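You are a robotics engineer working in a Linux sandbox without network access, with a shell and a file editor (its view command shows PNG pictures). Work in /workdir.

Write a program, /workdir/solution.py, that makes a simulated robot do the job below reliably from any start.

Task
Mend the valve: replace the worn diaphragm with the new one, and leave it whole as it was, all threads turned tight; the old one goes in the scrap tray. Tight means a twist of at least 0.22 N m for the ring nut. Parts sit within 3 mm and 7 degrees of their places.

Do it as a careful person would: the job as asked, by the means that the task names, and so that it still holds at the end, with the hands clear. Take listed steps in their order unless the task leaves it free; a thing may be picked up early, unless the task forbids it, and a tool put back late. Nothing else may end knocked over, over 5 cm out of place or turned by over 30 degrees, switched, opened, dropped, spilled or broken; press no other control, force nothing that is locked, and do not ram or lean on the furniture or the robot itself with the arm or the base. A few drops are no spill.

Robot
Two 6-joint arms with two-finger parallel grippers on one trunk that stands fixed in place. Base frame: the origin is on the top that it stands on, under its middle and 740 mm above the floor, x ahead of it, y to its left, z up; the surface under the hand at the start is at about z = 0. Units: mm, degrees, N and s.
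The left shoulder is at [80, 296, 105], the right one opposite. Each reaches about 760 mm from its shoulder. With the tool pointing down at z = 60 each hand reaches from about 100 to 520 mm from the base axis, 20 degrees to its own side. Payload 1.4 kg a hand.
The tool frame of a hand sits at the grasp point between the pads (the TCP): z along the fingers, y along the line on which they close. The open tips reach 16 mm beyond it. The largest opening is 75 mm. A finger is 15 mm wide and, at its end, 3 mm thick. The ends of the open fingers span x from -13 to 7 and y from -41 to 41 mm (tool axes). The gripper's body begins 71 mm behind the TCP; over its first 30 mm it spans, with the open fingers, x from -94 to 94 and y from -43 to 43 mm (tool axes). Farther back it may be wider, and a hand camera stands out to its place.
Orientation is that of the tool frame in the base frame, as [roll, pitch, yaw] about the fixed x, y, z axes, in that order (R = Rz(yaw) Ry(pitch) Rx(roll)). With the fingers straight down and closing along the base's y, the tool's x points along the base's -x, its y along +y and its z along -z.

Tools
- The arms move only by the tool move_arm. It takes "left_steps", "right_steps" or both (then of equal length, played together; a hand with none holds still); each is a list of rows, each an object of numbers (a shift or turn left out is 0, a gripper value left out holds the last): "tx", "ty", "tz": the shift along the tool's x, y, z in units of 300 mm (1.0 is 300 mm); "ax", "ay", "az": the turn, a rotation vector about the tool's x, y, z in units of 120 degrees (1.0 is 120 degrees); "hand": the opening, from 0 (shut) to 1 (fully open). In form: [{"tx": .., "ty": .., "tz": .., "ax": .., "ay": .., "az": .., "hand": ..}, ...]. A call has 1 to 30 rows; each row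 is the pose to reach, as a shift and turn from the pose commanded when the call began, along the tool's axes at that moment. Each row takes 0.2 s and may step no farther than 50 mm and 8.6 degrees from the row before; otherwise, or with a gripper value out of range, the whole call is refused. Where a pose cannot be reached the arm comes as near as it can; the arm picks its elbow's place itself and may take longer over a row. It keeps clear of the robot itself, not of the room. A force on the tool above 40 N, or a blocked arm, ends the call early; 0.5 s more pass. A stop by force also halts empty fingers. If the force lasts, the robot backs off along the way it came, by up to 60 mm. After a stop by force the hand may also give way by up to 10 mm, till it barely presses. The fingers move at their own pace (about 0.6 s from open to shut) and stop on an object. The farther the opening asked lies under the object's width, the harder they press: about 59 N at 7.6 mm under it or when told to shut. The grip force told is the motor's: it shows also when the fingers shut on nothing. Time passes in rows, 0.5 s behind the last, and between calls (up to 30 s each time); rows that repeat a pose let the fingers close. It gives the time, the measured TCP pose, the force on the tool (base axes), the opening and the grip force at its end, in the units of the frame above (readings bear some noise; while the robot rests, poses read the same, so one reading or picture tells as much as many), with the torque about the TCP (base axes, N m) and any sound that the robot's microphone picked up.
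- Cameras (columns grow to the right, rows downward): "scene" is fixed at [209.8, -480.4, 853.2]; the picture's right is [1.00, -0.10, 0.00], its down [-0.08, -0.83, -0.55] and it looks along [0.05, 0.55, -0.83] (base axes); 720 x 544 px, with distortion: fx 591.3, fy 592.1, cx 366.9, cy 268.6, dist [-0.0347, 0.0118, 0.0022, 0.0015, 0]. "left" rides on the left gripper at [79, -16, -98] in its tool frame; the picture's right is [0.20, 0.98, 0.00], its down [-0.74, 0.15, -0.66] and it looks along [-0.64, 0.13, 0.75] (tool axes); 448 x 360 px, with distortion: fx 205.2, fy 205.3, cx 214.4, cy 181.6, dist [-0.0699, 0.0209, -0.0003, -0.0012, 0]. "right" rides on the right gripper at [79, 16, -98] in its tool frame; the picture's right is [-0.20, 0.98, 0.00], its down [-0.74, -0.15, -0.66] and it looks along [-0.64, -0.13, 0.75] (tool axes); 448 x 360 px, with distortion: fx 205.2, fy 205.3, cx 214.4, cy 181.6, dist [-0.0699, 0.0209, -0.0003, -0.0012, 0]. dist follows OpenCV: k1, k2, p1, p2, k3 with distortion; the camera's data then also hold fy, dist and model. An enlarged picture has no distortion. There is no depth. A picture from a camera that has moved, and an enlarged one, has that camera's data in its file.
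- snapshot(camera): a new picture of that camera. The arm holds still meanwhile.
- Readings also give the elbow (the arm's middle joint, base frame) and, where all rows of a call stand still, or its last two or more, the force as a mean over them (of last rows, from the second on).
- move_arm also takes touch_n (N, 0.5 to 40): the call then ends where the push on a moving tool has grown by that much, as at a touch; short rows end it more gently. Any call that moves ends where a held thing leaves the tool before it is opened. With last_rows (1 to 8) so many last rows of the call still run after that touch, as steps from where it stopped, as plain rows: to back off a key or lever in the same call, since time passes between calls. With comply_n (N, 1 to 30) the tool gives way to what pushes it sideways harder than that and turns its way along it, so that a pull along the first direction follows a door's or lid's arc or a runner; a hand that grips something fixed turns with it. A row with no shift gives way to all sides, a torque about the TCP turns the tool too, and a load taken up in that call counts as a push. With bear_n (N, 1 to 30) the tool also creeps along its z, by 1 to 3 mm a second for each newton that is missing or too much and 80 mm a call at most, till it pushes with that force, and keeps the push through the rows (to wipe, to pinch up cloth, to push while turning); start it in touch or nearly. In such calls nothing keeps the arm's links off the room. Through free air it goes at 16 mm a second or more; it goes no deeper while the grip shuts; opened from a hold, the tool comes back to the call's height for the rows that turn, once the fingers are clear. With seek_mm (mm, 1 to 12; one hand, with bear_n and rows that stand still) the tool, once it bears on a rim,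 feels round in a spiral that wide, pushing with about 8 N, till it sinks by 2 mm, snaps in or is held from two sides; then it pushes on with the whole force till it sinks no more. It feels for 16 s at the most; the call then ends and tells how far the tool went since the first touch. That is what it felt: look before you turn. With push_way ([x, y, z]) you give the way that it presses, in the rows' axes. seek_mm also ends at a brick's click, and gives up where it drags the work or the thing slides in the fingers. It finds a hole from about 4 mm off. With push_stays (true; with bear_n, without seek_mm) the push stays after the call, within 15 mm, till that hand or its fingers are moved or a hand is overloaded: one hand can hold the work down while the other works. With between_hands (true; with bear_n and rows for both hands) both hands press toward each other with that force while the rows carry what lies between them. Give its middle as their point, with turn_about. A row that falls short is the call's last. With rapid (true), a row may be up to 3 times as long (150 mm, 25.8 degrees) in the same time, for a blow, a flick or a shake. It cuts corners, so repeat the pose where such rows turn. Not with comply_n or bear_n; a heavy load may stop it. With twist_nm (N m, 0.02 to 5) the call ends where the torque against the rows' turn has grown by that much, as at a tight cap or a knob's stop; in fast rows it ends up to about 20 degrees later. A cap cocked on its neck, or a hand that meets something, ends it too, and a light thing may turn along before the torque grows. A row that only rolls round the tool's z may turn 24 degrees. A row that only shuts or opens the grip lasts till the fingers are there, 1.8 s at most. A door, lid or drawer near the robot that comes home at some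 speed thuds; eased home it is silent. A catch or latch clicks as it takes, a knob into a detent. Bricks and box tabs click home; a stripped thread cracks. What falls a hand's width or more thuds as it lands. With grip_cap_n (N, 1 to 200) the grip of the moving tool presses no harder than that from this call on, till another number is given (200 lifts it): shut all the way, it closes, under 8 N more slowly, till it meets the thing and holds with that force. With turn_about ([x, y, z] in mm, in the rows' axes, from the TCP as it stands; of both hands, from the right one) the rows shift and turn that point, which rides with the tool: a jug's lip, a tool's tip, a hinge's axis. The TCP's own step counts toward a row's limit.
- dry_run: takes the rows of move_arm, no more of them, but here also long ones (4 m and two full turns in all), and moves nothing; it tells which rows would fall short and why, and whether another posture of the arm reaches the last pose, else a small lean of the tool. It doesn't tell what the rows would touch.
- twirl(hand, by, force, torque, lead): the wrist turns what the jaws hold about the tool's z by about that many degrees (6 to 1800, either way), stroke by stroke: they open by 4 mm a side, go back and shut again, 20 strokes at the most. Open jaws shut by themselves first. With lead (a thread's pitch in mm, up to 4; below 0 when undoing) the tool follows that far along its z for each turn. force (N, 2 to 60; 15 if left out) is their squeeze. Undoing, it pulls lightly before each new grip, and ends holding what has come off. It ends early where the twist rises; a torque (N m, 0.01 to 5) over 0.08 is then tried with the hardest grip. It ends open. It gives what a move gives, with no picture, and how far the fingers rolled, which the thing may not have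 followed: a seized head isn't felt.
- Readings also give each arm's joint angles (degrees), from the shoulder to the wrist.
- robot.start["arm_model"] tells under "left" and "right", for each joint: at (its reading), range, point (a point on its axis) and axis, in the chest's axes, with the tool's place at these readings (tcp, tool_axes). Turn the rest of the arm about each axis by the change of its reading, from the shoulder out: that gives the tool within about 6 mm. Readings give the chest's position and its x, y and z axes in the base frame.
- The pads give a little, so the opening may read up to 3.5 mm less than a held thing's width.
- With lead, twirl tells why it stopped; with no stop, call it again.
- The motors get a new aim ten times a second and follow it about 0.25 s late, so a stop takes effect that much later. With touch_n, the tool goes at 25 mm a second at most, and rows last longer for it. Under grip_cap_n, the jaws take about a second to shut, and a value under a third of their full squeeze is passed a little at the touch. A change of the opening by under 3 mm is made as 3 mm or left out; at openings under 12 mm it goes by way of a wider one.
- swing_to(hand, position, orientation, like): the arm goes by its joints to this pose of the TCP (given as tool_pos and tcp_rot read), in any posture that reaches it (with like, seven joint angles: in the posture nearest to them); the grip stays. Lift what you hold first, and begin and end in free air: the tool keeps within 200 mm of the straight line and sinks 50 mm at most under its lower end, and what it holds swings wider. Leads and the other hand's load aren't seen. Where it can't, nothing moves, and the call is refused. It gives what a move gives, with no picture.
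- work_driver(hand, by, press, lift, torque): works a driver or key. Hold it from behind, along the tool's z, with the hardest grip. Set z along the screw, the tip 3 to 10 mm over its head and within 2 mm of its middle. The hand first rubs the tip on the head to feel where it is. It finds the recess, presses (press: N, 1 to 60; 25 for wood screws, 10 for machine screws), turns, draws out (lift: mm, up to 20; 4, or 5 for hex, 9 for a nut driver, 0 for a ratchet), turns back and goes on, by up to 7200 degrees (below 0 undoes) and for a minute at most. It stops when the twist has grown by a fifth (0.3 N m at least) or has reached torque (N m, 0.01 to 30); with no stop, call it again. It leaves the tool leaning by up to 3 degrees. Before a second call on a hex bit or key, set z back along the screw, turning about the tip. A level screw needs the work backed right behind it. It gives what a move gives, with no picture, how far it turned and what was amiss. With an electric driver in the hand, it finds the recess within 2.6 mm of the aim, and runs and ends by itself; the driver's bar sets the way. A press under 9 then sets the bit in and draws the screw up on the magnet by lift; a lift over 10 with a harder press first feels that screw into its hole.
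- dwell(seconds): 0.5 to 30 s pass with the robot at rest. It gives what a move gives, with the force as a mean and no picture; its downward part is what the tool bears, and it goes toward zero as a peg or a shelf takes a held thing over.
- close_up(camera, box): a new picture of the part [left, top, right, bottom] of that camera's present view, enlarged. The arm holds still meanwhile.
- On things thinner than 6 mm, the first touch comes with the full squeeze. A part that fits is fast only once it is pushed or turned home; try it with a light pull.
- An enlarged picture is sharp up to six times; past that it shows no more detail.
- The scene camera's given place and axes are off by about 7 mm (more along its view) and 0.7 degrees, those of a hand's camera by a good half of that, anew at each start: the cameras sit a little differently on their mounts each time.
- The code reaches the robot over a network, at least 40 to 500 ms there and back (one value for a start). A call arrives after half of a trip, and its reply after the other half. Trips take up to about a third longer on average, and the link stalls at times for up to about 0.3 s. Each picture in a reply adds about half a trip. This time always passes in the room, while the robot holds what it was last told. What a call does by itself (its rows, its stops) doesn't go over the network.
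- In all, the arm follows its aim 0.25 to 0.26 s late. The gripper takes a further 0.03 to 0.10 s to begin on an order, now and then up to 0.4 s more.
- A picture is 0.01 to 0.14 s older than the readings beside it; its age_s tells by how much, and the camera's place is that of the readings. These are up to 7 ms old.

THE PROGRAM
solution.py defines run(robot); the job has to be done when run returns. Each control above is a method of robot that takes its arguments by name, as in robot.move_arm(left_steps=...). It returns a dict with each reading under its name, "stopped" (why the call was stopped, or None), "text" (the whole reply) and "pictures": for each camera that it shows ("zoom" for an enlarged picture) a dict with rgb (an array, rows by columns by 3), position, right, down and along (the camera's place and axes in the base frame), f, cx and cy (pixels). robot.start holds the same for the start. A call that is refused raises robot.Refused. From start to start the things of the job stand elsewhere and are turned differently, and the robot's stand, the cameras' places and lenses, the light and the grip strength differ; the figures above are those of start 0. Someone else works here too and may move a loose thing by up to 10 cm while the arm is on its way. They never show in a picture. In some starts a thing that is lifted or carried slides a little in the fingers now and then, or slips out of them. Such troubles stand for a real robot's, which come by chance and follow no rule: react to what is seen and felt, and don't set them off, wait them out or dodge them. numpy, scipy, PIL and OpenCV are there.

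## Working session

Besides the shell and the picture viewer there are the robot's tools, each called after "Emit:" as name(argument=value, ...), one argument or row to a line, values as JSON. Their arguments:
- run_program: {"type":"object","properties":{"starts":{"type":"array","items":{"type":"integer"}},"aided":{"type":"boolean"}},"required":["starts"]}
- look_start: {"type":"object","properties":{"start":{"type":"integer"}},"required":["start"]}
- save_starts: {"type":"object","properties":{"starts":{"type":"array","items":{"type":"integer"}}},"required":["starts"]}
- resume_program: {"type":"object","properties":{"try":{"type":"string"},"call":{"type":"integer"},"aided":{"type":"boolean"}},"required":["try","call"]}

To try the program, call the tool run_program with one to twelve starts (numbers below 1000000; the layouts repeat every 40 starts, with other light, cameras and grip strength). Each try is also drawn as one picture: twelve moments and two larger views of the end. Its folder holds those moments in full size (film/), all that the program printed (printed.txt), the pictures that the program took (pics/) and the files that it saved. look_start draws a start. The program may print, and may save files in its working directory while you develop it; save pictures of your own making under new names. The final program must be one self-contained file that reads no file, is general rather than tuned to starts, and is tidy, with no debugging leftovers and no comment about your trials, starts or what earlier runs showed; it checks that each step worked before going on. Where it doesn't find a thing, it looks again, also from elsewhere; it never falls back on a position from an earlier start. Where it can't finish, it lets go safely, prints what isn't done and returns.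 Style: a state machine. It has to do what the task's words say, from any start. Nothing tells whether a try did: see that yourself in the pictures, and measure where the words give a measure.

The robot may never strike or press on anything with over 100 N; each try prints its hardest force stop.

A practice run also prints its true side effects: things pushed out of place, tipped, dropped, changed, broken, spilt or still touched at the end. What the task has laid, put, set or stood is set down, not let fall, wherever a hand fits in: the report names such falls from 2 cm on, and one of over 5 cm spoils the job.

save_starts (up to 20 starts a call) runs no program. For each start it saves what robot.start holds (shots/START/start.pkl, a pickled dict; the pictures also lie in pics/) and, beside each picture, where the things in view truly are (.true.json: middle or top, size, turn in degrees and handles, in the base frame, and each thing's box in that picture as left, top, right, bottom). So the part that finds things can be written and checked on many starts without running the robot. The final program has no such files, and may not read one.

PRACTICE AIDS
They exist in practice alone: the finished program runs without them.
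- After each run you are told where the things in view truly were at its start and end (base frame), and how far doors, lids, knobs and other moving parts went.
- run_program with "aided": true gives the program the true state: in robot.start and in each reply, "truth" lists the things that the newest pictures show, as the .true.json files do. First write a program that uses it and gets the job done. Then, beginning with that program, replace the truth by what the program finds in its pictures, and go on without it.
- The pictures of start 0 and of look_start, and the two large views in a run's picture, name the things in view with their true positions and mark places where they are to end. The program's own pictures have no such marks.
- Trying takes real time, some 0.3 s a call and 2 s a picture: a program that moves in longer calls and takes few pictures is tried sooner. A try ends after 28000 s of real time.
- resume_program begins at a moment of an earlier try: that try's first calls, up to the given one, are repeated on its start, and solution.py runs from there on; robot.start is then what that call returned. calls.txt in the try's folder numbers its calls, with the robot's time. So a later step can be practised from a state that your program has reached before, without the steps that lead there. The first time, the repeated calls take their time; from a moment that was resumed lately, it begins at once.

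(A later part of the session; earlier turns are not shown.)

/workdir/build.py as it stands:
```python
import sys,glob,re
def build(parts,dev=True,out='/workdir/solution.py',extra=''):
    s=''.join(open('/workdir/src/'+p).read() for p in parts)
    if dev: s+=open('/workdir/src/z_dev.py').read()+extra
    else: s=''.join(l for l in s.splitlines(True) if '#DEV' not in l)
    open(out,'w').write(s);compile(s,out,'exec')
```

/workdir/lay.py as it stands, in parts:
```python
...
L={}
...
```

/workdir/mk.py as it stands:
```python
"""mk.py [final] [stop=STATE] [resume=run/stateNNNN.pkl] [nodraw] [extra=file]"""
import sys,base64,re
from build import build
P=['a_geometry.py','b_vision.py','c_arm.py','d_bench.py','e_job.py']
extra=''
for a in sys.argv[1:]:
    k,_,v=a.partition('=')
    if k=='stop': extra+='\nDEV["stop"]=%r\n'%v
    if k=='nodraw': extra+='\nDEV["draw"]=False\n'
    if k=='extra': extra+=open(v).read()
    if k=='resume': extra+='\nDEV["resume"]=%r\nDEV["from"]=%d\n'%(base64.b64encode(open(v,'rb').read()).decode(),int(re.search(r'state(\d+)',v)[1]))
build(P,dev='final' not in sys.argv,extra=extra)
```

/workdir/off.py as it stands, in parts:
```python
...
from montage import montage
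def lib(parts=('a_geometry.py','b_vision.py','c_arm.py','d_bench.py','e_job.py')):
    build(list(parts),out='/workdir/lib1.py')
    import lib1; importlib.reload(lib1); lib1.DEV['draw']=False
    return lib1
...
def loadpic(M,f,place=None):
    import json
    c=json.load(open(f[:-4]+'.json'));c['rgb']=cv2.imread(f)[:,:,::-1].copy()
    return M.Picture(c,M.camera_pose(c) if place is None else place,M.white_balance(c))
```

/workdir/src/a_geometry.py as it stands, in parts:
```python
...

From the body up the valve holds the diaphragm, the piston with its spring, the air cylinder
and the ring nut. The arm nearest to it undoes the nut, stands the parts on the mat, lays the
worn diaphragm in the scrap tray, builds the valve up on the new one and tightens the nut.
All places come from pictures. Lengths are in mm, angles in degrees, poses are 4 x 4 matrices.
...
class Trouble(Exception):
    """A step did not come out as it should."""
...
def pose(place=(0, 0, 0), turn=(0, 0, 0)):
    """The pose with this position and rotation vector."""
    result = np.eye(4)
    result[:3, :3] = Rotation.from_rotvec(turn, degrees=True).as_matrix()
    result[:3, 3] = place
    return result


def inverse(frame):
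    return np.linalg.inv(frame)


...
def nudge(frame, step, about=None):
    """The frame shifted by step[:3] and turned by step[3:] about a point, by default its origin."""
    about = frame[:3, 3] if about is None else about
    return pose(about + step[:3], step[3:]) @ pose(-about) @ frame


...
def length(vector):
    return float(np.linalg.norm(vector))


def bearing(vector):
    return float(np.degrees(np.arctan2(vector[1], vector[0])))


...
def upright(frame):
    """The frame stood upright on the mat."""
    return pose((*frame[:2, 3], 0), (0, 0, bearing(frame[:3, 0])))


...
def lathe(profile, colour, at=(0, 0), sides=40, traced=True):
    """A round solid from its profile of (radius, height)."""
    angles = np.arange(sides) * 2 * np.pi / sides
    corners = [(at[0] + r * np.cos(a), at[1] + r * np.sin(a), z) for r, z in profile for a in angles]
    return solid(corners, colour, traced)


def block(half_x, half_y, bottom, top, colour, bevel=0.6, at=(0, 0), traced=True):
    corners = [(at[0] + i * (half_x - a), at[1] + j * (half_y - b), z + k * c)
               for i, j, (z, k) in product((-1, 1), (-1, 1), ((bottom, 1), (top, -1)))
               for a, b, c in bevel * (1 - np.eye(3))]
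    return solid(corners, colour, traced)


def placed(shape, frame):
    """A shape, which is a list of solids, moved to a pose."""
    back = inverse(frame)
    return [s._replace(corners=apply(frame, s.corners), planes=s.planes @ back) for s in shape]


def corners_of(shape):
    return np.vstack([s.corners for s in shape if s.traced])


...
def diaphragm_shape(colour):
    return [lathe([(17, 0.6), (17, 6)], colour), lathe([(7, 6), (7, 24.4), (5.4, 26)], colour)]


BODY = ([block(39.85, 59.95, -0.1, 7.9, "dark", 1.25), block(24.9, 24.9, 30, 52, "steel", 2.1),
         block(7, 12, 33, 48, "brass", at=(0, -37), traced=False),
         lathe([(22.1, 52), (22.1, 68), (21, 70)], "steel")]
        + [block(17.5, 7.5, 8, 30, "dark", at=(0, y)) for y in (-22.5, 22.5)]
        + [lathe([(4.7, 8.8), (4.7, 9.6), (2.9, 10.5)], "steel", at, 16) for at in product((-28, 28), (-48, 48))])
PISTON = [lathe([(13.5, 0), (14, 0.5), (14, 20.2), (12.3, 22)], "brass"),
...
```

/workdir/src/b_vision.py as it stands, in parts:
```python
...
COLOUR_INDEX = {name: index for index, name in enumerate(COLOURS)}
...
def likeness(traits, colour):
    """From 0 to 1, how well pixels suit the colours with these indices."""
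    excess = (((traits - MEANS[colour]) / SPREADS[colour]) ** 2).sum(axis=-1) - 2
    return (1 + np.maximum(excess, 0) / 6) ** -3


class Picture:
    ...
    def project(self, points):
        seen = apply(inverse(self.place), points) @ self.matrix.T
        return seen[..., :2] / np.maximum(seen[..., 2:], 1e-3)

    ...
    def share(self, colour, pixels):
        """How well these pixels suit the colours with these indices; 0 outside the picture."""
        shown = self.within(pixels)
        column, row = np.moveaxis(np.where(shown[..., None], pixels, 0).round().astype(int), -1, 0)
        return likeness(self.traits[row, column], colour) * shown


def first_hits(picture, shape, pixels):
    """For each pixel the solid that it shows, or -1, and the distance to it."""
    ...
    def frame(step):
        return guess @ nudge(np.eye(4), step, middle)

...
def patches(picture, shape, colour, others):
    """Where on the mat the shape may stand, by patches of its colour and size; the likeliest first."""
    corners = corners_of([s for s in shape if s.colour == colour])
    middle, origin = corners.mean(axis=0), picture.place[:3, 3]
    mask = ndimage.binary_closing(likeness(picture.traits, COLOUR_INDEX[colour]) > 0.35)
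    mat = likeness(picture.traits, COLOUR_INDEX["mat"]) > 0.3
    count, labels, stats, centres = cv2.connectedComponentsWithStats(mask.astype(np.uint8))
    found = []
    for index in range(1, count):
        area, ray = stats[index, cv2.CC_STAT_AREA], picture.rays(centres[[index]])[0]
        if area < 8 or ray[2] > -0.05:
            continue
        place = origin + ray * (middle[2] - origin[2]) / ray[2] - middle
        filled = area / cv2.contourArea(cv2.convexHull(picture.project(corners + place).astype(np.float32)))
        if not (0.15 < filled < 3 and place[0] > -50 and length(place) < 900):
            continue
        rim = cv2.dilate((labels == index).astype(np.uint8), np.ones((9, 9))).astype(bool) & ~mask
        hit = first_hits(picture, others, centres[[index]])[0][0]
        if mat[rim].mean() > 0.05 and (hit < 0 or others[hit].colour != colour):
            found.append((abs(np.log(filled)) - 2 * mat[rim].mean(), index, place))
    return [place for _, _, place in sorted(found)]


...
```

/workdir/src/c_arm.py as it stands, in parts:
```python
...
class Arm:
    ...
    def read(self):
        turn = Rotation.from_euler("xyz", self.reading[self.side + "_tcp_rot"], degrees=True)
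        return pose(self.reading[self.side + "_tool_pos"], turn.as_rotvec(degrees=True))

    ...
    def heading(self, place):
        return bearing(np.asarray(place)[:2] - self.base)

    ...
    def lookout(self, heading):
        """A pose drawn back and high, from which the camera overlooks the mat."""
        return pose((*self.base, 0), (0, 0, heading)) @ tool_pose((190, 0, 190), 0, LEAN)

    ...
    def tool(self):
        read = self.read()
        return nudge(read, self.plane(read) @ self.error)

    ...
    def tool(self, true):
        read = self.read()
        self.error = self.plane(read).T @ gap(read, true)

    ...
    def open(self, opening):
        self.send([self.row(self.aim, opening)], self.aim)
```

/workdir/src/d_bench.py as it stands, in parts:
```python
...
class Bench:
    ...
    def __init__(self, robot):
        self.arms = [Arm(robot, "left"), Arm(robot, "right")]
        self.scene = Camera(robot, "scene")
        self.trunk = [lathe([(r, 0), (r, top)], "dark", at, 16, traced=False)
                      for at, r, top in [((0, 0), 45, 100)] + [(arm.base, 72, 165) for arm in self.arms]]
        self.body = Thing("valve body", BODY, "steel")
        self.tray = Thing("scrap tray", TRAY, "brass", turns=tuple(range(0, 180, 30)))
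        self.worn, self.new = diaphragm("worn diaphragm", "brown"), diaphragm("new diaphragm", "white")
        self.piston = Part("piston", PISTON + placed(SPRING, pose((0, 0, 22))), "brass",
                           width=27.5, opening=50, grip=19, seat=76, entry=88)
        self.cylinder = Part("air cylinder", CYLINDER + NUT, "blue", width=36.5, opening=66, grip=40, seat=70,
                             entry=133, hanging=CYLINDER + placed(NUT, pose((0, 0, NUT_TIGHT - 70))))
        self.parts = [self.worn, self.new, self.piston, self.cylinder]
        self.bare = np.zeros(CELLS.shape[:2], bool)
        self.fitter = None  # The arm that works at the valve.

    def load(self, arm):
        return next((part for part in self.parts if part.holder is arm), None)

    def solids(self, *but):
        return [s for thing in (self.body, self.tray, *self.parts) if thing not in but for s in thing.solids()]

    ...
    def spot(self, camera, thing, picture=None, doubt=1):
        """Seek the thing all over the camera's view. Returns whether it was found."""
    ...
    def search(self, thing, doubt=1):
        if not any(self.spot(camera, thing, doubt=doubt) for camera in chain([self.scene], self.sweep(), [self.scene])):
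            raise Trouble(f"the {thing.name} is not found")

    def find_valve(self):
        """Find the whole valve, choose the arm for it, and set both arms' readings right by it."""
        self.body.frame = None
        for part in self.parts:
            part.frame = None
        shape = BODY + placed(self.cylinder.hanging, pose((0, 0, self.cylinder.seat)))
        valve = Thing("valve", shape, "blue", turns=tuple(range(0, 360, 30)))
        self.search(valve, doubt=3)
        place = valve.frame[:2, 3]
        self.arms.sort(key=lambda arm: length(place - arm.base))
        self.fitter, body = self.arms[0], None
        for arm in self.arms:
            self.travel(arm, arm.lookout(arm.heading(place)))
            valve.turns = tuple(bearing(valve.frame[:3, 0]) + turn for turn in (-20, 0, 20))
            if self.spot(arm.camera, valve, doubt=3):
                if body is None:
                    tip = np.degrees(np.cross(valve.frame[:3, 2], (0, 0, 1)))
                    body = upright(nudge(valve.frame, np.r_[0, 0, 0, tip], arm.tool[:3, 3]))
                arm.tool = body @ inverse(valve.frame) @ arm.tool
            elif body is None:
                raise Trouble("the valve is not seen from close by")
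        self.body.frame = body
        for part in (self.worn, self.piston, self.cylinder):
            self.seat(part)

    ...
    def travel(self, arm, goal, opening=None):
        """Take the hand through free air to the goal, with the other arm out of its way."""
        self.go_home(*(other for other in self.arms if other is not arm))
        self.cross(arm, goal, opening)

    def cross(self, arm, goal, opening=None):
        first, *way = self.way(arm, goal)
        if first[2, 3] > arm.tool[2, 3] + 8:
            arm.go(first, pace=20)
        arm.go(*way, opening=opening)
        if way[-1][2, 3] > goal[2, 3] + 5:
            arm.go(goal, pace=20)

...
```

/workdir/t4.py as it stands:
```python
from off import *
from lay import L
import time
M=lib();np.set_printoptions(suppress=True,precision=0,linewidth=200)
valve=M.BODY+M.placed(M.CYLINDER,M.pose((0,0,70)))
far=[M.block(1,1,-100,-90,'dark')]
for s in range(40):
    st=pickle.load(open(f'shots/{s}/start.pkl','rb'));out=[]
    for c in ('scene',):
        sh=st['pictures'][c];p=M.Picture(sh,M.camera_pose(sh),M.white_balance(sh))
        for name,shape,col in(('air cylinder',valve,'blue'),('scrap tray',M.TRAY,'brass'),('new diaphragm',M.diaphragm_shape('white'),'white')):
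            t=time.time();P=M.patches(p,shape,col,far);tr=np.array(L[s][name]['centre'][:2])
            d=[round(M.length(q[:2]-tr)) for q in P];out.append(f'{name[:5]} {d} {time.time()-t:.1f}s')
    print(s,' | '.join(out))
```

View /workdir/view/m.png

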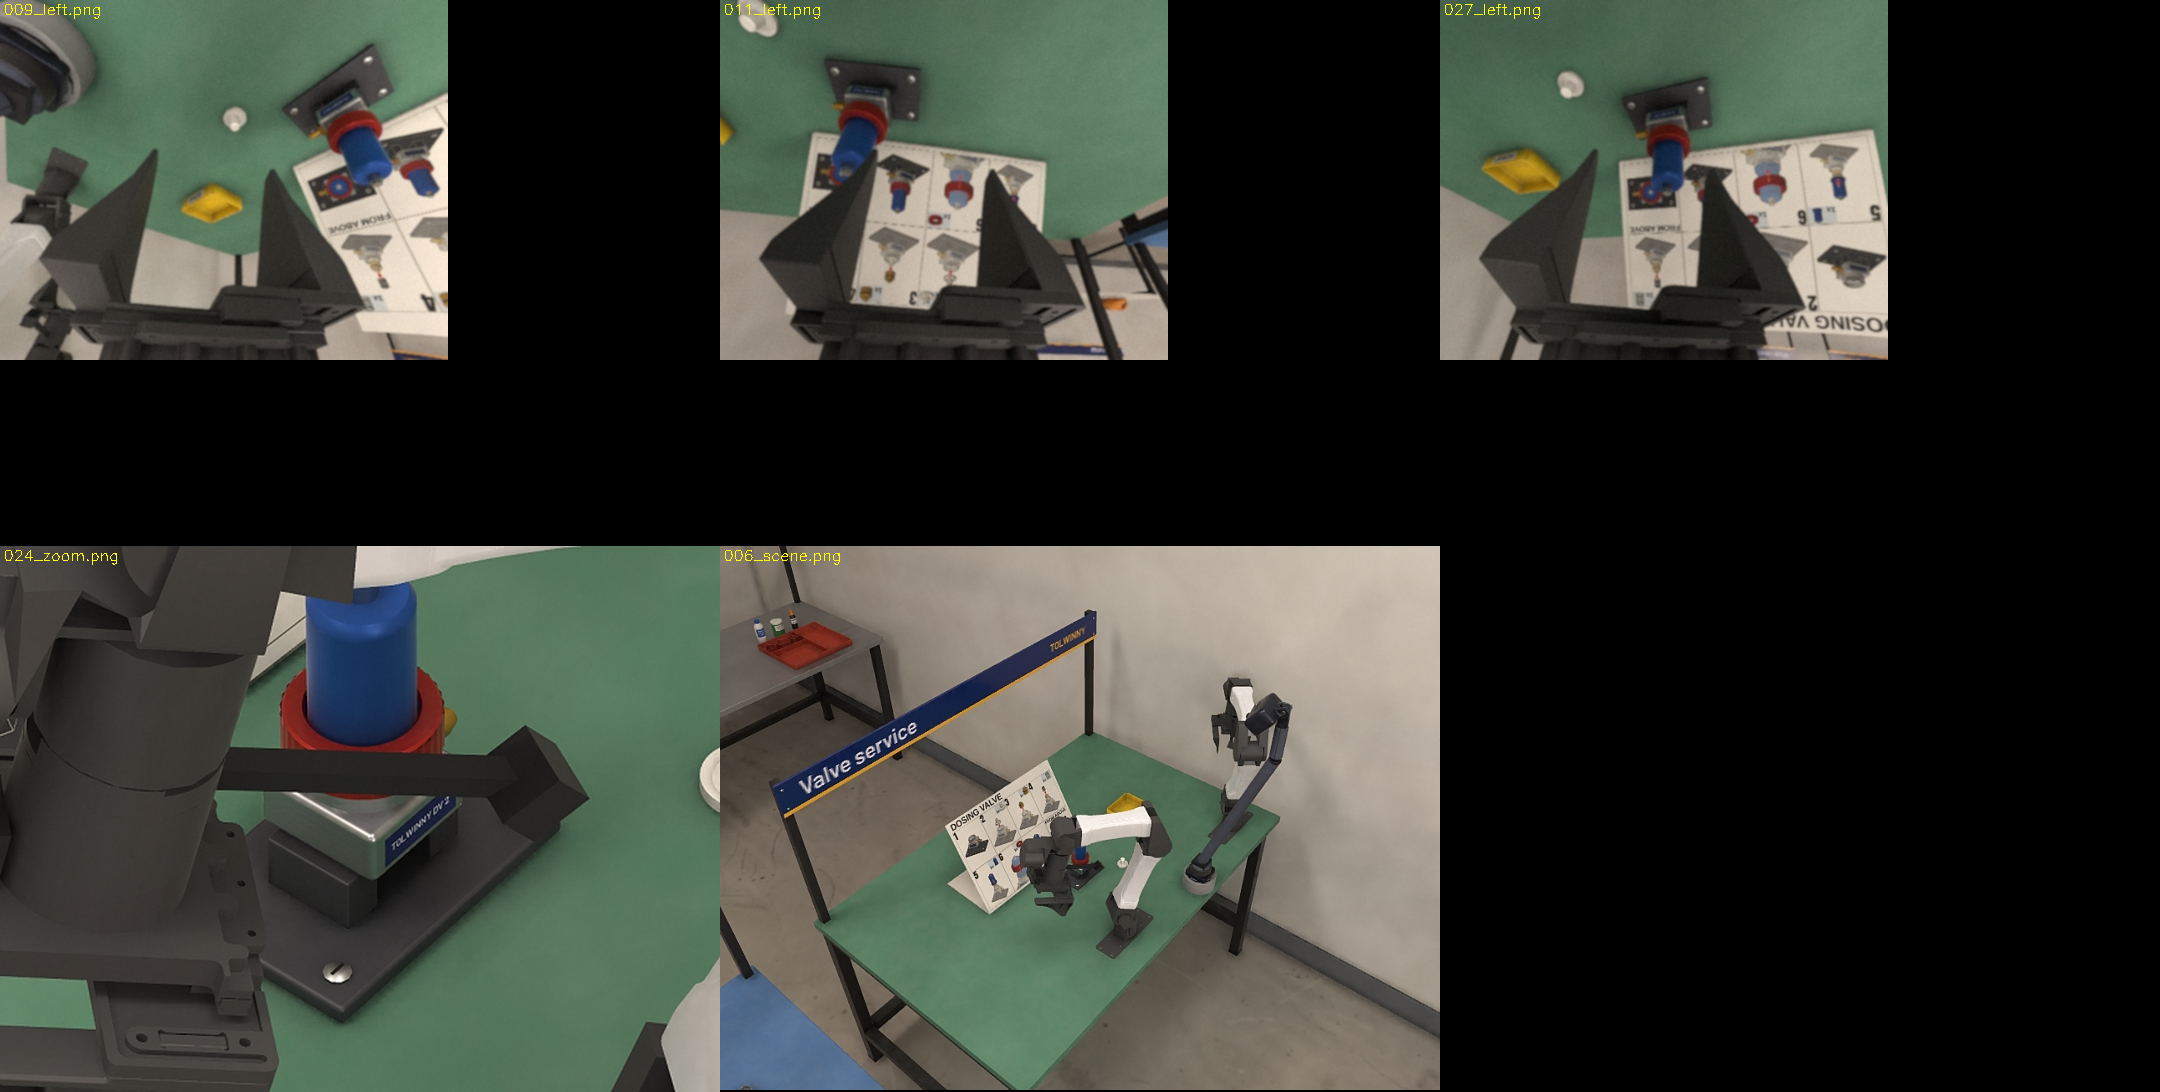

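```bash
cd /workdir && python3 - <<'E'
import re
def sub(f,a,b):
    s=open(f).read(); assert s.count(a)==1,(f,a,s.count(a)); open(f,'w').write(s.replace(a,b))
open('sub.py','w').write('''def sub(f,a,b):
    f='/workdir/src/'+f
    s=open(f).read(); assert s.count(a)==1,(f,a,s.count(a)); open(f,'w').write(s.replace(a,b))
''')
from sub import sub
sub('b_vision.py','''    mask = ndimage.binary_closing(likeness(picture.traits, COLOUR_INDEX[colour]) > 0.35)
    mat = likeness(picture.traits, COLOUR_INDEX["mat"]) > 0.3
    count, labels, stats, centres = cv2.connectedComponentsWithStats(mask.astype(np.uint8))
''','''    ground = lathe([(1.3 * abs(corners_of(shape)[:, :2]).max() + 10, z) for z in (0, 1)], "mat").corners
    mask = ndimage.binary_closing(likeness(picture.traits, COLOUR_INDEX[colour]) > 0.35)
    count, _, stats, centres = cv2.connectedComponentsWithStats(mask.astype(np.uint8))
''')
sub('b_vision.py','''        rim = cv2.dilate((labels == index).astype(np.uint8), np.ones((9, 9))).astype(bool) & ~mask
        hit = first_hits(picture, others, centres[[index]])[0][0]
        if mat[rim].mean() > 0.05 and (hit < 0 or others[hit].colour != colour):
            found.append((abs(np.log(filled)) - 2 * mat[rim].mean(), index, place))
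''','''        on_mat = picture.share(COLOUR_INDEX["mat"], picture.project(ground + place)).mean()
        hit = first_hits(picture, others, centres[[index]])[0][0]
        if on_mat > 0.05 and (hit < 0 or others[hit].colour != colour):
            found.append((abs(np.log(filled)) - 2 * on_mat, index, place))
''')
sub('a_geometry.py','''         block(7, 12, 33, 48, "brass", at=(0, -37), traced=False),
         lathe([(22.1, 52), (22.1, 68), (21, 70)], "steel")]
''','''         lathe([(22.1, 52), (22.1, 68), (21, 70)], "steel")]
        + [block(7, 12, 33, 48, "brass", at=(0, y), traced=False) for y in (-37, 37)]
''')
sub('d_bench.py','''turns=tuple(range(0, 360, 30)))
        self.search(valve, doubt=3)
        place = valve.frame[:2, 3]
        self.arms.sort(key=lambda arm: length(place - arm.base))
        self.fitter, body = self.arms[0], None
        for arm in self.arms:
            self.travel(arm, arm.lookout(arm.heading(place)))
            valve.turns = tuple(bearing(valve.frame[:3, 0]) + turn for turn in (-20, 0, 20))
            if self.spot(arm.camera, valve, doubt=3):
                if body is None:
                    tip = np.degrees(np.cross(valve.frame[:3, 2], (0, 0, 1)))
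                    body = upright(nudge(valve.frame, np.r_[0, 0, 0, tip], arm.tool[:3, 3]))
                arm.tool = body @ inverse(valve.frame) @ arm.tool
            elif body is None:
                raise Trouble("the valve is not seen from close by")
        self.body.frame = body
''','''turns=tuple(range(0, 180, 30)))
        self.search(valve, doubt=3)
        place = valve.frame[:2, 3]
        self.arms.sort(key=lambda arm: length(place - arm.base))
        self.fitter = self.arms[0]
        for arm in reversed(self.arms):
            self.travel(arm, arm.lookout(arm.heading(place)))
            if self.spot(arm.camera, valve, doubt=3):
                tip = np.degrees(np.cross(valve.frame[:3, 2], (0, 0, 1)))
                level = upright(nudge(valve.frame, np.r_[0, 0, 0, tip], arm.tool[:3, 3]))
                arm.tool = level @ inverse(valve.frame) @ arm.tool
            elif arm is self.fitter:
                raise Trouble("the valve is not seen from close by")
        self.body.frame = level
''')
sub('d_bench.py',"and set both arms' readings right by it","and level both arms' readings by it")
E
cat > t5.py <<'E'
from off import *
from lay import L
import time,json,os
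M=lib();np.set_printoptions(suppress=True,precision=0,linewidth=200)
valve=M.BODY+M.placed(M.CYLINDER,M.pose((0,0,70)))
far=[M.block(1,1,-100,-90,'dark')]
for s in (0,6,7,12,19,39):
  for f in sorted(glob.glob(f'runs/018_start{s}/pics/*.png'))[:40]:
    if 'zoom' in f: continue
    p=loadpic(M,f);out=[]
    for name,shape,col in(('air cylinder',valve,'blue'),('scrap tray',M.TRAY,'brass'),('new diaphragm',M.diaphragm_shape('white'),'white')):
        P=M.patches(p,shape,col,far);tr=np.array(L[s][name]['centre'][:2])
        d=[round(M.length(q[:2]-tr)) for q in P];out.append(f'{name[:5]} {d[:5]}')
    print(s,os.path.basename(f),' | '.join(out))
E
python3 t5.py | cut -c1-150; python3 t4.py | cut -c1-150
```

```text
0 000_left.png air c [] | scrap [] | new d [8]
0 000_right.png air c [] | scrap [10] | new d [361, 486]
0 000_scene.png air c [5, 200, 183] | scrap [24] | new d [96, 348, 15, 284, 164]
0 006_scene.png air c [5, 200, 183] | scrap [2] | new d [96, 137, 15, 261, 569]
0 010_left.png air c [37] | scrap [62] | new d [26]
0 016_right.png air c [36, 482, 205] | scrap [12] | new d [137, 439, 55, 254, 28]
0 021_left.png air c [50, 125] | scrap [65] | new d [26, 473, 652]
0 025_left.png air c [527, 24] | scrap [] | new d [20, 519]
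0 028_left.png air c [595, 566] | scrap [] | new d [509]
0 031_right.png air c [36, 480, 204] | scrap [16] | new d [439, 58, 137, 254, 28]
0 033_right.png air c [] | scrap [9] | new d [451, 185]
0 036_right.png air c [] | scrap [] | new d []
6 000_left.png air c [680] | scrap [] | new d [556]
6 000_right.png air c [] | scrap [34] | new d [624]
6 000_scene.png air c [28, 194] | scrap [30] | new d [29, 525, 422, 241, 301]
6 008_scene.png air c [] | scrap [40] | new d [299, 487, 606, 223, 413]
6 010_left.png air c [] | scrap [] | new d [39, 174, 157, 33, 175]
6 013_left.png air c [684] | scrap [] | new d []
6 015_left.png air c [704] | scrap [] | new d []
6 018_right.png air c [431, 13, 455, 184] | scrap [] | new d [15, 519, 262, 100, 545]
6 021_right.png air c [443, 12, 185] | scrap [] | new d [15, 262, 490, 530, 108]
6 028_left.png air c [80] | scrap [111] | new d [50, 96, 246]
6 035_right.png air c [431, 13, 455, 184] | scrap [] | new d [16, 266, 513, 103, 542]
6 038_right.png air c [192] | scrap [25] | new d []
6 042_right.png air c [] | scrap [23] | new d [378]
6 046_left.png air c [] | scrap [] | new d [42, 169, 549, 116]
6 048_left.png air c [] | scrap [] | new d [494, 534]
6 051_left.png air c [663] | scrap [] | new d [549, 649]
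7 000_left.png air c [] | scrap [] | new d [268]
7 000_right.png air c [] | scrap [15] | new d [841, 819, 515]
7 000_scene.png air c [16, 725, 655, 279, 326] | scrap [12] | new d [12, 93, 733, 219, 619]
7 006_scene.png air c [16, 731, 279, 656, 327] | scrap [47] | new d [12, 677, 82, 213, 233]
7 010_left.png air c [5] | scrap [18] | new d []
7 016_right.png air c [16, 305] | scrap [26] | new d [10, 107, 347, 246, 222]
7 022_left.png air c [17] | scrap [33] | new d [347, 16, 284]
7 026_left.png air c [13] | scrap [] | new d []
7 029_left.png air c [667, 574] | scrap [] | new d []
7 032_right.png air c [13, 318] | scrap [23] | new d [10, 113, 246, 346, 223]
7 034_right.png air c [] | scrap [3] | new d [615]
7 037_right.png air c [] | scrap [] | new d []
12 000_left.png air c [] | scrap [] | new d [518]
12 000_right.png air c [] | scrap [25] | new d [745, 573, 721]
12 000_scene.png air c [5] | scrap [29] | new d [13, 339, 322, 468, 207]
12 008_scene.png air c [5] | scrap [35] | new d [13, 339, 326, 205]
12 011_left.png air c [4, 189] | scrap [21] | new d [3, 243, 240, 263]
12 017_right.png air c [10, 325] | scrap [29] | new d [8, 192, 238, 189, 202]
12 023_left.png air c [5, 174] | scrap [20] | new d [4, 343, 229]
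12 027_left.png air c [5, 546, 192] | scrap [] | new d []
12 030_left.png air c [621, 592] | scrap [] | new d []
12 033_right.png air c [8, 319] | scrap [28] | new d [5, 186, 186, 240, 263]
12 035_right.png air c [] | scrap [15] | new d [571, 403, 248, 556]
12 038_right.png air c [] | scrap [] | new d []
19 000_left.png air c [633] | scrap [] | new d [937, 867]
19 000_right.png air c [] | scrap [11] | new d [287]
19 000_scene.png air c [15, 245] | scrap [8] | new d [11, 783, 271, 323, 260]
19 006_scene.png air c [15, 245] | scrap [8] | new d [11]
19 009_left.png air c [56] | scrap [60] | new d [550, 365, 848]
19 014_right.png air c [434, 2] | scrap [16] | new d [960, 944, 340, 224]
19 021_left.png air c [55] | scrap [60] | new d [356, 553]
19 027_right.png air c [4, 519] | scrap [18] | new d [1020, 1058, 724, 227]
19 033_right.png air c [7, 246] | scrap [15] | new d [7, 331, 222, 257, 488]
19 036_right.png air c [] | scrap [] | new d [15, 291]
19 039_left.png air c [53] | scrap [60] | new d [357, 559]
19 041_left.png air c [672] | scrap [] | new d [985]
19 044_left.png air c [728] | scrap [] | new d [942]
39 000_left.png air c [] | scrap [] | new d []
39 000_right.png air c [] | scrap [20] | new d [674, 703]
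39 000_scene.png air c [33] | scrap [35] | new d [346, 263, 402, 117, 268]
39 006_scene.png air c [39] | scrap [43] | new d [353, 269, 621, 257, 404]
39 009_left.png air c [4, 99] | scrap [17] | new d [7, 368, 166, 79]
39 011_left.png air c [2, 542, 118] | scrap [] | new d [10, 200]
39 014_left.png air c [613] | scrap [] | new d [826]
39 017_right.png air c [83, 565] | scrap [12] | new d [263, 40, 176, 446, 214]
39 019_right.png air c [] | scrap [20] | new d [236]
39 022_right.png air c [] | scrap [] | new d []
39 023_scene.png air c [35] | scrap [48] | new d [353, 264, 477, 404]
39 027_left.png air c [5] | scrap [16] | new d [4, 194, 171, 273, 634]
39 028_scene.png air c [33, 104] | scrap [85] | new d [345, 28, 239, 474, 239]
39 033_scene.png air c [37] | scrap [44] | new d [353, 272, 255, 474, 402]
39 037_left.png air c [5] | scrap [14] | new d [4, 416, 173, 195, 250]
39 038_scene.png air c [33, 104] | scrap [85] | new d [344, 28, 238, 237, 115]
39 043_scene.png air c [36] | scrap [44] | new d [266, 349, 476, 253, 401]
39 046_left.png air c [5, 100] | scrap [16] | new d [7, 366, 186]
39 048_left.png air c [2, 543, 117] | scrap [] | new d [10]
39 051_left.png air c [609] | scrap [] | new d [827]
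39 054_right.png air c [80, 573] | scrap [11] | new d [40, 266, 177, 467, 214]
39 056_right.png air c [] | scrap [20] | new d [236]
39 059_right.png air c [] | scrap [] | new d []
39 060_scene.png air c [34] | scrap [48] | new d [354, 266, 253, 474, 403]
39 064_left.png air c [4] | scrap [14] | new d [4, 200, 334, 173, 512]
39 065_scene.png air c [33, 104] | scrap [85] | new d [347, 28, 231, 239, 114]
39 070_scene.png air c [36] | scrap [44] | new d [355, 270, 255, 474, 406]
39 073_left.png air c [4, 101] | scrap [18] | new d [7, 369, 186]
39 075_left.png air c [2, 544, 118] | scrap [] | new d [9]
0 air c [5, 200, 183] 0.0s | scrap [24] 0.0s | new d [96, 348, 15, 284, 164, 264, 548, 477, 613] 0.0s
1 air c [10, 682, 308, 326] 0.0s | scrap [5] 0.0s | new d [10, 221, 167, 668, 232, 632, 219] 0.0s
2 air c [7, 239] 0.0s | scrap [8] 0.0s | new d [598, 391, 388, 251, 383] 0.0s
3 air c [35, 197] 0.0s | scrap [40] 0.0s | new d [39, 852, 196, 251, 963, 950, 328, 744, 282] 0.0s
4 air c [12, 244] 0.0s | scrap [] 0.0s | new d [106, 148, 439, 412, 450, 410, 436] 0.0s
5 air c [10, 147] 0.0s | scrap [19] 0.0s | new d [18, 278, 248, 793, 408, 159] 0.0s
6 air c [28, 194] 0.0s | scrap [30] 0.0s | new d [29, 525, 422, 241, 301, 678, 604, 173, 461] 0.0s
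7 air c [16, 725, 655, 279, 326] 0.0s | scrap [12] 0.0s | new d [12, 93, 733, 219, 619] 0.0s
8 air c [9, 668, 170, 206] 0.0s | scrap [7] 0.0s | new d [2, 199, 662, 290, 193] 0.0s
9 air c [6] 0.0s | scrap [27] 0.0s | new d [234, 5, 833, 556, 254, 685, 469, 448, 858] 0.0s
10 air c [1, 165, 146] 0.0s | scrap [] 0.0s | new d [3, 550, 181, 174, 78, 741, 777, 639, 92, 756, 358] 0.0s
11 air c [24, 136, 111] 0.0s | scrap [20] 0.0s | new d [21, 109, 377, 209, 264] 0.0s
12 air c [5] 0.0s | scrap [29] 0.0s | new d [13, 339, 322, 468, 207] 0.0s
13 air c [48] 0.0s | scrap [36] 0.0s | new d [33, 584, 163, 250, 731, 141] 0.0s
14 air c [3, 213, 210] 0.0s | scrap [15] 0.0s | new d [10, 227, 268, 219] 0.0s
15 air c [9, 234] 0.0s | scrap [19] 0.0s | new d [13, 167, 878, 793, 937, 194, 902, 716, 229, 803] 0.0s
16 air c [19, 241] 0.0s | scrap [22] 0.0s | new d [25, 213, 422, 379, 891, 203, 895, 285, 296, 350, 190, 450, 475, 478] 0.0s
17 air c [13] 0.0s | scrap [13] 0.0s | new d [12, 301, 330, 692, 704, 825] 0.0s
18 air c [19, 222] 0.0s | scrap [36] 0.0s | new d [18, 314, 265, 768, 862, 242, 669, 201] 0.0s
19 air c [15, 245] 0.0s | scrap [8] 0.0s | new d [11, 783, 271, 323, 260, 357] 0.0s
20 air c [9, 607, 279, 336] 0.0s | scrap [9] 0.0s | new d [6, 188, 295, 297, 421, 328, 373] 0.0s
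21 air c [10, 210] 0.0s | scrap [10] 0.0s | new d [9, 658, 99, 174, 330, 205] 0.0s
22 air c [14, 217, 248] 0.0s | scrap [14] 0.0s | new d [10, 379, 778] 0.0s
23 air c [32, 257] 0.0s | scrap [32] 0.0s | new d [36, 730, 624, 281, 796, 783] 0.0s
24 air c [30] 0.0s | scrap [48] 0.0s | new d [43, 346, 157] 0.0s
25 air c [18, 271] 0.0s | scrap [16] 0.0s | new d [18, 405, 474, 504, 405, 388] 0.0s
26 air c [17, 181] 0.0s | scrap [14] 0.0s | new d [15, 576, 281, 247, 150, 170, 599] 0.0s
27 air c [19, 290] 0.0s | scrap [37] 0.0s | new d [20, 755, 653, 296, 330, 309, 737, 263, 705] 0.0s
28 air c [17, 239] 0.0s | scrap [21] 0.0s | new d [21, 338, 242, 302, 216] 0.0s
29 air c [42] 0.0s | scrap [4] 0.0s | new d [15, 354, 96, 220] 0.0s
30 air c [12] 0.0s | scrap [20] 0.0s | new d [6, 325, 284] 0.0s
31 air c [15, 244, 226] 0.0s | scrap [14] 0.0s | new d [16, 350, 577, 569, 218, 320, 586, 224, 244, 575] 0.0s
32 air c [6, 351] 0.0s | scrap [49] 0.0s | new d [1, 257, 899, 617, 340, 264, 736] 0.0s
33 air c [3, 671, 220, 240] 0.0s | scrap [41] 0.0s | new d [3, 96, 380, 420, 327, 98, 421, 370, 384, 441] 0.0s
34 air c [21] 0.0s | scrap [34] 0.0s | new d [19, 269, 303, 288] 0.0s
35 air c [662, 3, 631, 247] 0.0s | scrap [6] 0.0s | new d [5, 85, 466, 275, 761, 793, 198] 0.0s
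36 air c [7, 172, 117] 0.0s | scrap [43] 0.0s | new d [6, 194, 632, 159, 97, 374] 0.0s
37 air c [4, 281, 303] 0.0s | scrap [3] 0.0s | new d [3, 188, 235, 464, 724, 262, 686] 0.0s
38 air c [4, 677, 730, 617] 0.0s | scrap [3] 0.0s | new d [8, 98, 87, 529, 444, 140] 0.0s
39 air c [33] 0.0s | scrap [35] 0.0s | new d [346, 263, 402, 117, 268] 0.0s
```

```bash
cd /workdir && python3 mk.py
```

```text
(no output)
```

Emit:
run_program(
  starts=[0,39],
  aided=true,
)

```text
start 0: the program ran to its end; ended at 461 s after 434 calls; force stops 0; side effects: none; picture: runs/019_start0/film.png
truly, at the start (base frame, mm): new diaphragm middle [318.0, 217.0, 13.0], turned -49.0 degrees; air cylinder middle [310.0, 100.0, 107.0], turned -90.0 degrees; ring nut middle [310.0, 100.0, 72.0], turned -90.0 degrees; scrap tray top [370.0, -230.0, 4.0], turned -90.0 degrees; scrap tray middle [370.0, -230.0, 16.0], turned -90.0 degrees; leaflet middle [528.0, 212.0, 133.0], turned -71.0 degrees
truly, at the end (base frame, mm): new diaphragm middle [318.0, 217.0, 13.0], turned -49.0 degrees; valve piston middle [215.0, -53.0, 15.0], turned -78.0 degrees; return spring middle [214.0, -53.0, 36.0], turned -78.0 degrees; air cylinder middle [163.0, 67.0, 37.0], turned -116.0 degrees; ring nut middle [163.0, 67.0, 9.0], turned -20.0 degrees; worn diaphragm middle [120.0, -34.0, 13.0], turned -131.0 degrees; scrap tray top [370.0, -230.0, 4.0], turned -90.0 degrees; scrap tray middle [370.0, -230.0, 16.0], turned -90.0 degrees
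0.4 g 0.1  
     fit 165 measure  n 120 inl 0.65 x [ 0.41 -0.11 -0.01 -0.05  0.05 -0.  ] sd [0.2  0.53 0.79 1.03 0.74 0.01]
#415 [450] r go<pick<fetch n6 {'touch_n': 15}: at [114.6 -17.9  45.9] lag [-0.8 -4.  -6.1 -0.8  0.1  0.1] F [0.9, 0.9, 1.9] M [-0.09, 0.04, -0.02] w 30.4 g 0.0  
     fit 166 measure  n 175 inl 0.43 x [-0.55 -0.    0.29  0.07  0.09  0.  ] sd [0.23 0.61 0.88 1.25 0.75 0.01]
     fit 167 spot  n 146 inl 0.45 x [1.96 8.01 1.62 0.15 0.17 0.  ] sd [0.28 0.76 1.1  1.33 0.82 0.01]
     spot right worn diaphragm [112. -27.  -0.] -> (array([113.9, -18.8,   1.6]), 0.2, 0) score 0.45
     fit 168 spot  n 237 inl 0.74 x [-0.6   5.38 -3.11 -0.12 -0.02 -0.  ] sd [0.18 0.75 1.38 0.26 0.49 0.01]
     spot scene worn diaphragm [117. -32.   0.] -> (array([116.1, -26.5,  -3.1]), 0.1, 0) score 0.74
#421 [453] r go<cross<travel n1 : at [114.4 -20.9  50.6] lag [ 0.2  3.   7.6  0.7 -0.1 -0. ] F [0.5, -0.2, -2.8] M [0.09, -0.04, -0.02] w 30.4 g 0.1  
#422 [454] r go<cross<travel n2 : at [114.5 -28.4  62.2] lag [ 1.  -1.   0.6  0.4 -0.1 -0.3] F [-0.2, -0.2, -2.1] M [0.09, 0.0, -0.05] w 30.4 g 0.0  
     fit 169 measure  n 118 inl 0.46 x [0.01 7.2  4.43 0.01 0.1  0.  ] sd [0.33 0.92 1.37 1.34 0.91 0.01]
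     fit 170 spot  n 143 inl 0.52 x [3.26 7.12 1.45 0.01 0.2  0.  ] sd [0.24 0.56 0.79 1.32 0.83 0.01]
     spot right worn diaphragm [113. -27.   0.] -> (array([116. , -19.4,   1.4]), 0.2, 0) score 0.52
     fit 171 spot  n 237 inl 0.66 x [ 0.75  6.04 -3.25 -0.13 -0.07  0.  ] sd [0.2  0.83 1.52 0.29 0.55 0.01]
     spot scene worn diaphragm [115. -32.   0.] -> (array([116.1, -26.4,  -3.2]), 0.1, 0) score 0.66
#428 [458] r go<cross<travel n2 : at [114.7 -28.2  62.4] lag [ 0.8 -1.2  0.3  0.3 -0.1 -0.3] F [-0.4, -0.5, -1.8] M [0.05, -0.01, 0.02] w 30.4 g 0.1  
     fit 172 measure  n 118 inl 0.52 x [ 0.07  7.07  4.61 -0.    0.19  0.  ] sd [0.28 0.7  1.   1.27 0.89 0.01]
     fit 173 spot  n 145 inl 0.51 x [3.09 7.33 1.34 0.09 0.16 0.  ] sd [0.23 0.59 0.84 1.36 0.85 0.01]
     spot right worn diaphragm [113. -27.   0.] -> (array([116.1, -19.3,   1.3]), 0.2, 0) score 0.51
     fit 174 spot  n 237 inl 0.67 x [ 0.66  6.03 -3.07 -0.13 -0.07  0.  ] sd [0.2  0.84 1.54 0.29 0.56 0.01]
     spot scene worn diaphragm [115. -33.   0.] -> (array([116.1, -26.5,  -3.1]), 0.2, 0) score 0.67
Trouble: the worn diaphragm could not be fetched
Not done: worn diaphragm in the scrap tray; new diaphragm fitted; piston and spring fitted; air cylinder fitted; ring nut tight; hands clear

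start 39: the program ran to its end; ended at 281 s after 178 calls; force stops 0; side effects: none; picture: runs/019_start39/film.png
truly, at the start (base frame, mm): new diaphragm middle [233.0, 83.0, 13.0], turned -37.0 degrees; air cylinder middle [310.0, 200.0, 107.0], turned -90.0 degrees; ring nut middle [310.0, 200.0, 72.0], turned -90.0 degrees; scrap tray top [370.0, -130.0, 4.0], turned -90.0 degrees; leaflet middle [500.0, 287.0, 133.0], turned -92.0 degrees; scrap tray middle [370.0, -130.0, 16.0], turned -90.0 degrees
truly, at the end (base frame, mm): new diaphragm middle [233.0, 83.0, 13.0], turned -37.0 degrees; valve piston middle [351.0, 42.0, 15.0], turned -109.0 degrees; air cylinder middle [309.0, 358.0, 37.0], turned -53.0 degrees; ring nut middle [309.0, 358.0, 9.0], turned 38.0 degrees; worn diaphragm middle [370.0, -131.0, 17.0], turned -122.0 degrees; scrap tray top [370.0, -130.0, 4.0], turned -90.0 degrees; leaflet middle [500.0, 287.0, 133.0], turned -92.0 degrees; scrap tray middle [370.0, -130.0, 16.0], turned -90.0 degrees
2   0.8   0.1   0.3] F [-1.0, 1.6, -0.7] M [0.02, 0.0, -0.04] w 12.9 g 23.1 STOP stopped in row 8 (left hand): the force on the tool changed by as much as was asked; the commanded pose now lies on the row's line, as far along as the tool got 
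        TRUTH worn diaphragm ([370.0, -131.0, 17.0], 0) -122.0
#156 [254] l open<let_go<set_down n1 : at [ 364.7 -132.7   33.8] lag [ 1.  -1.  -2.2  0.5 -0.2  0.3] F [-2.3, 4.3, -1.3] M [-0.02, -0.06, -0.03] w 29.9 g 0.1  
#157 [256] l shift<let_go<set_down n4 : at [ 365.  -132.4   68.3] lag [ 0.7 -1.3  2.8  0.1 -0.4  0.3] F [-0.9, 1.4, -2.4] M [-0.08, 0.0, 0.01] w 29.9 g 0.0  
#161 [261] l go<cross<travel n18 : at [156.8 133.1 192.3] lag [-1.9  2.5 -2.3  0.8  0.2 -0.1] F [2.4, -0.9, 1.6] M [-0.06, -0.04, 0.02] w 29.9 g 0.1  
#163 [264] l go<cross<travel n10 : at [249.5 284.5 191.3] lag [-0.3 -1.  -1.1  0.1  0.5  0.4] F [-1.0, -0.2, -1.2] M [-0.01, -0.03, -0.04] w 29.9 g 0.0  
#165 [267] l go<cross<travel n9 : at [182.9 447.  190.9] lag [-0.9 -1.3 -0.7 -0.3  0.5  0.6] F [1.4, -0.8, -0.9] M [0.05, 0.01, 0.12] w 29.9 g 0.1  
#167 [273] r go<cross<travel n24 : at [ 157.  -134.8  192.5] lag [-2.1 -0.6 -2.4 -0.1  0.2  0.8] F [1.4, 3.4, 3.3] M [-0.05, 0.01, -0.09] w 75.0 g 0.0  
#169 [276] r go<cross<travel n9 : at [ 245.7 -284.5  190.5] lag [ 3.5  1.2 -0.2  0.  -0.2 -1. ] F [-0.2, 0.6, -1.8] M [0.0, -0.03, 0.03] w 75.0 g 0.0  
#171 [278] r go<cross<travel n9 : at [ 185.2 -447.1  191.5] lag [-3.2  1.7 -1.4 -0.1  0.3 -0.9] F [1.3, 0.5, 1.1] M [0.02, 0.01, -0.01] w 75.0 g 0.0  
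Trouble: the worn diaphragm is not found
=== STATE SCRAP_DIAPHRAGM call 174 real 394 error [('left', array([ 0.5, -0.1, -0.9,  0.3,  1. , -0.3])), ('right', array([0., 0., 0., 0., 0., 0.]))]
Trouble: the worn diaphragm cannot be reached
=== STATE SCRAP_DIAPHRAGM call 175 real 395 error [('left', array([ 0.5, -0.1, -0.9,  0.3,  1. , -0.3])), ('right', array([0., 0., 0., 0., 0., 0.]))]
Trouble: the worn diaphragm cannot be reached
=== STATE SCRAP_DIAPHRAGM call 176 real 396 error [('left', array([ 0.5, -0.1, -0.9,  0.3,  1. , -0.3])), ('right', array([0., 0., 0., 0., 0., 0.]))]
Trouble: the worn diaphragm cannot be reached
=== STATE SCRAP_DIAPHRAGM call 177 real 397 error [('left', array([ 0.5, -0.1, -0.9,  0.3,  1. , -0.3])), ('right', array([0., 0., 0., 0., 0., 0.]))]
Trouble: the worn diaphragm cannot be reached
Not done: worn diaphragm in the scrap tray; new diaphragm fitted; piston and spring fitted; air cylinder fitted; ring nut tight; hands clear
```

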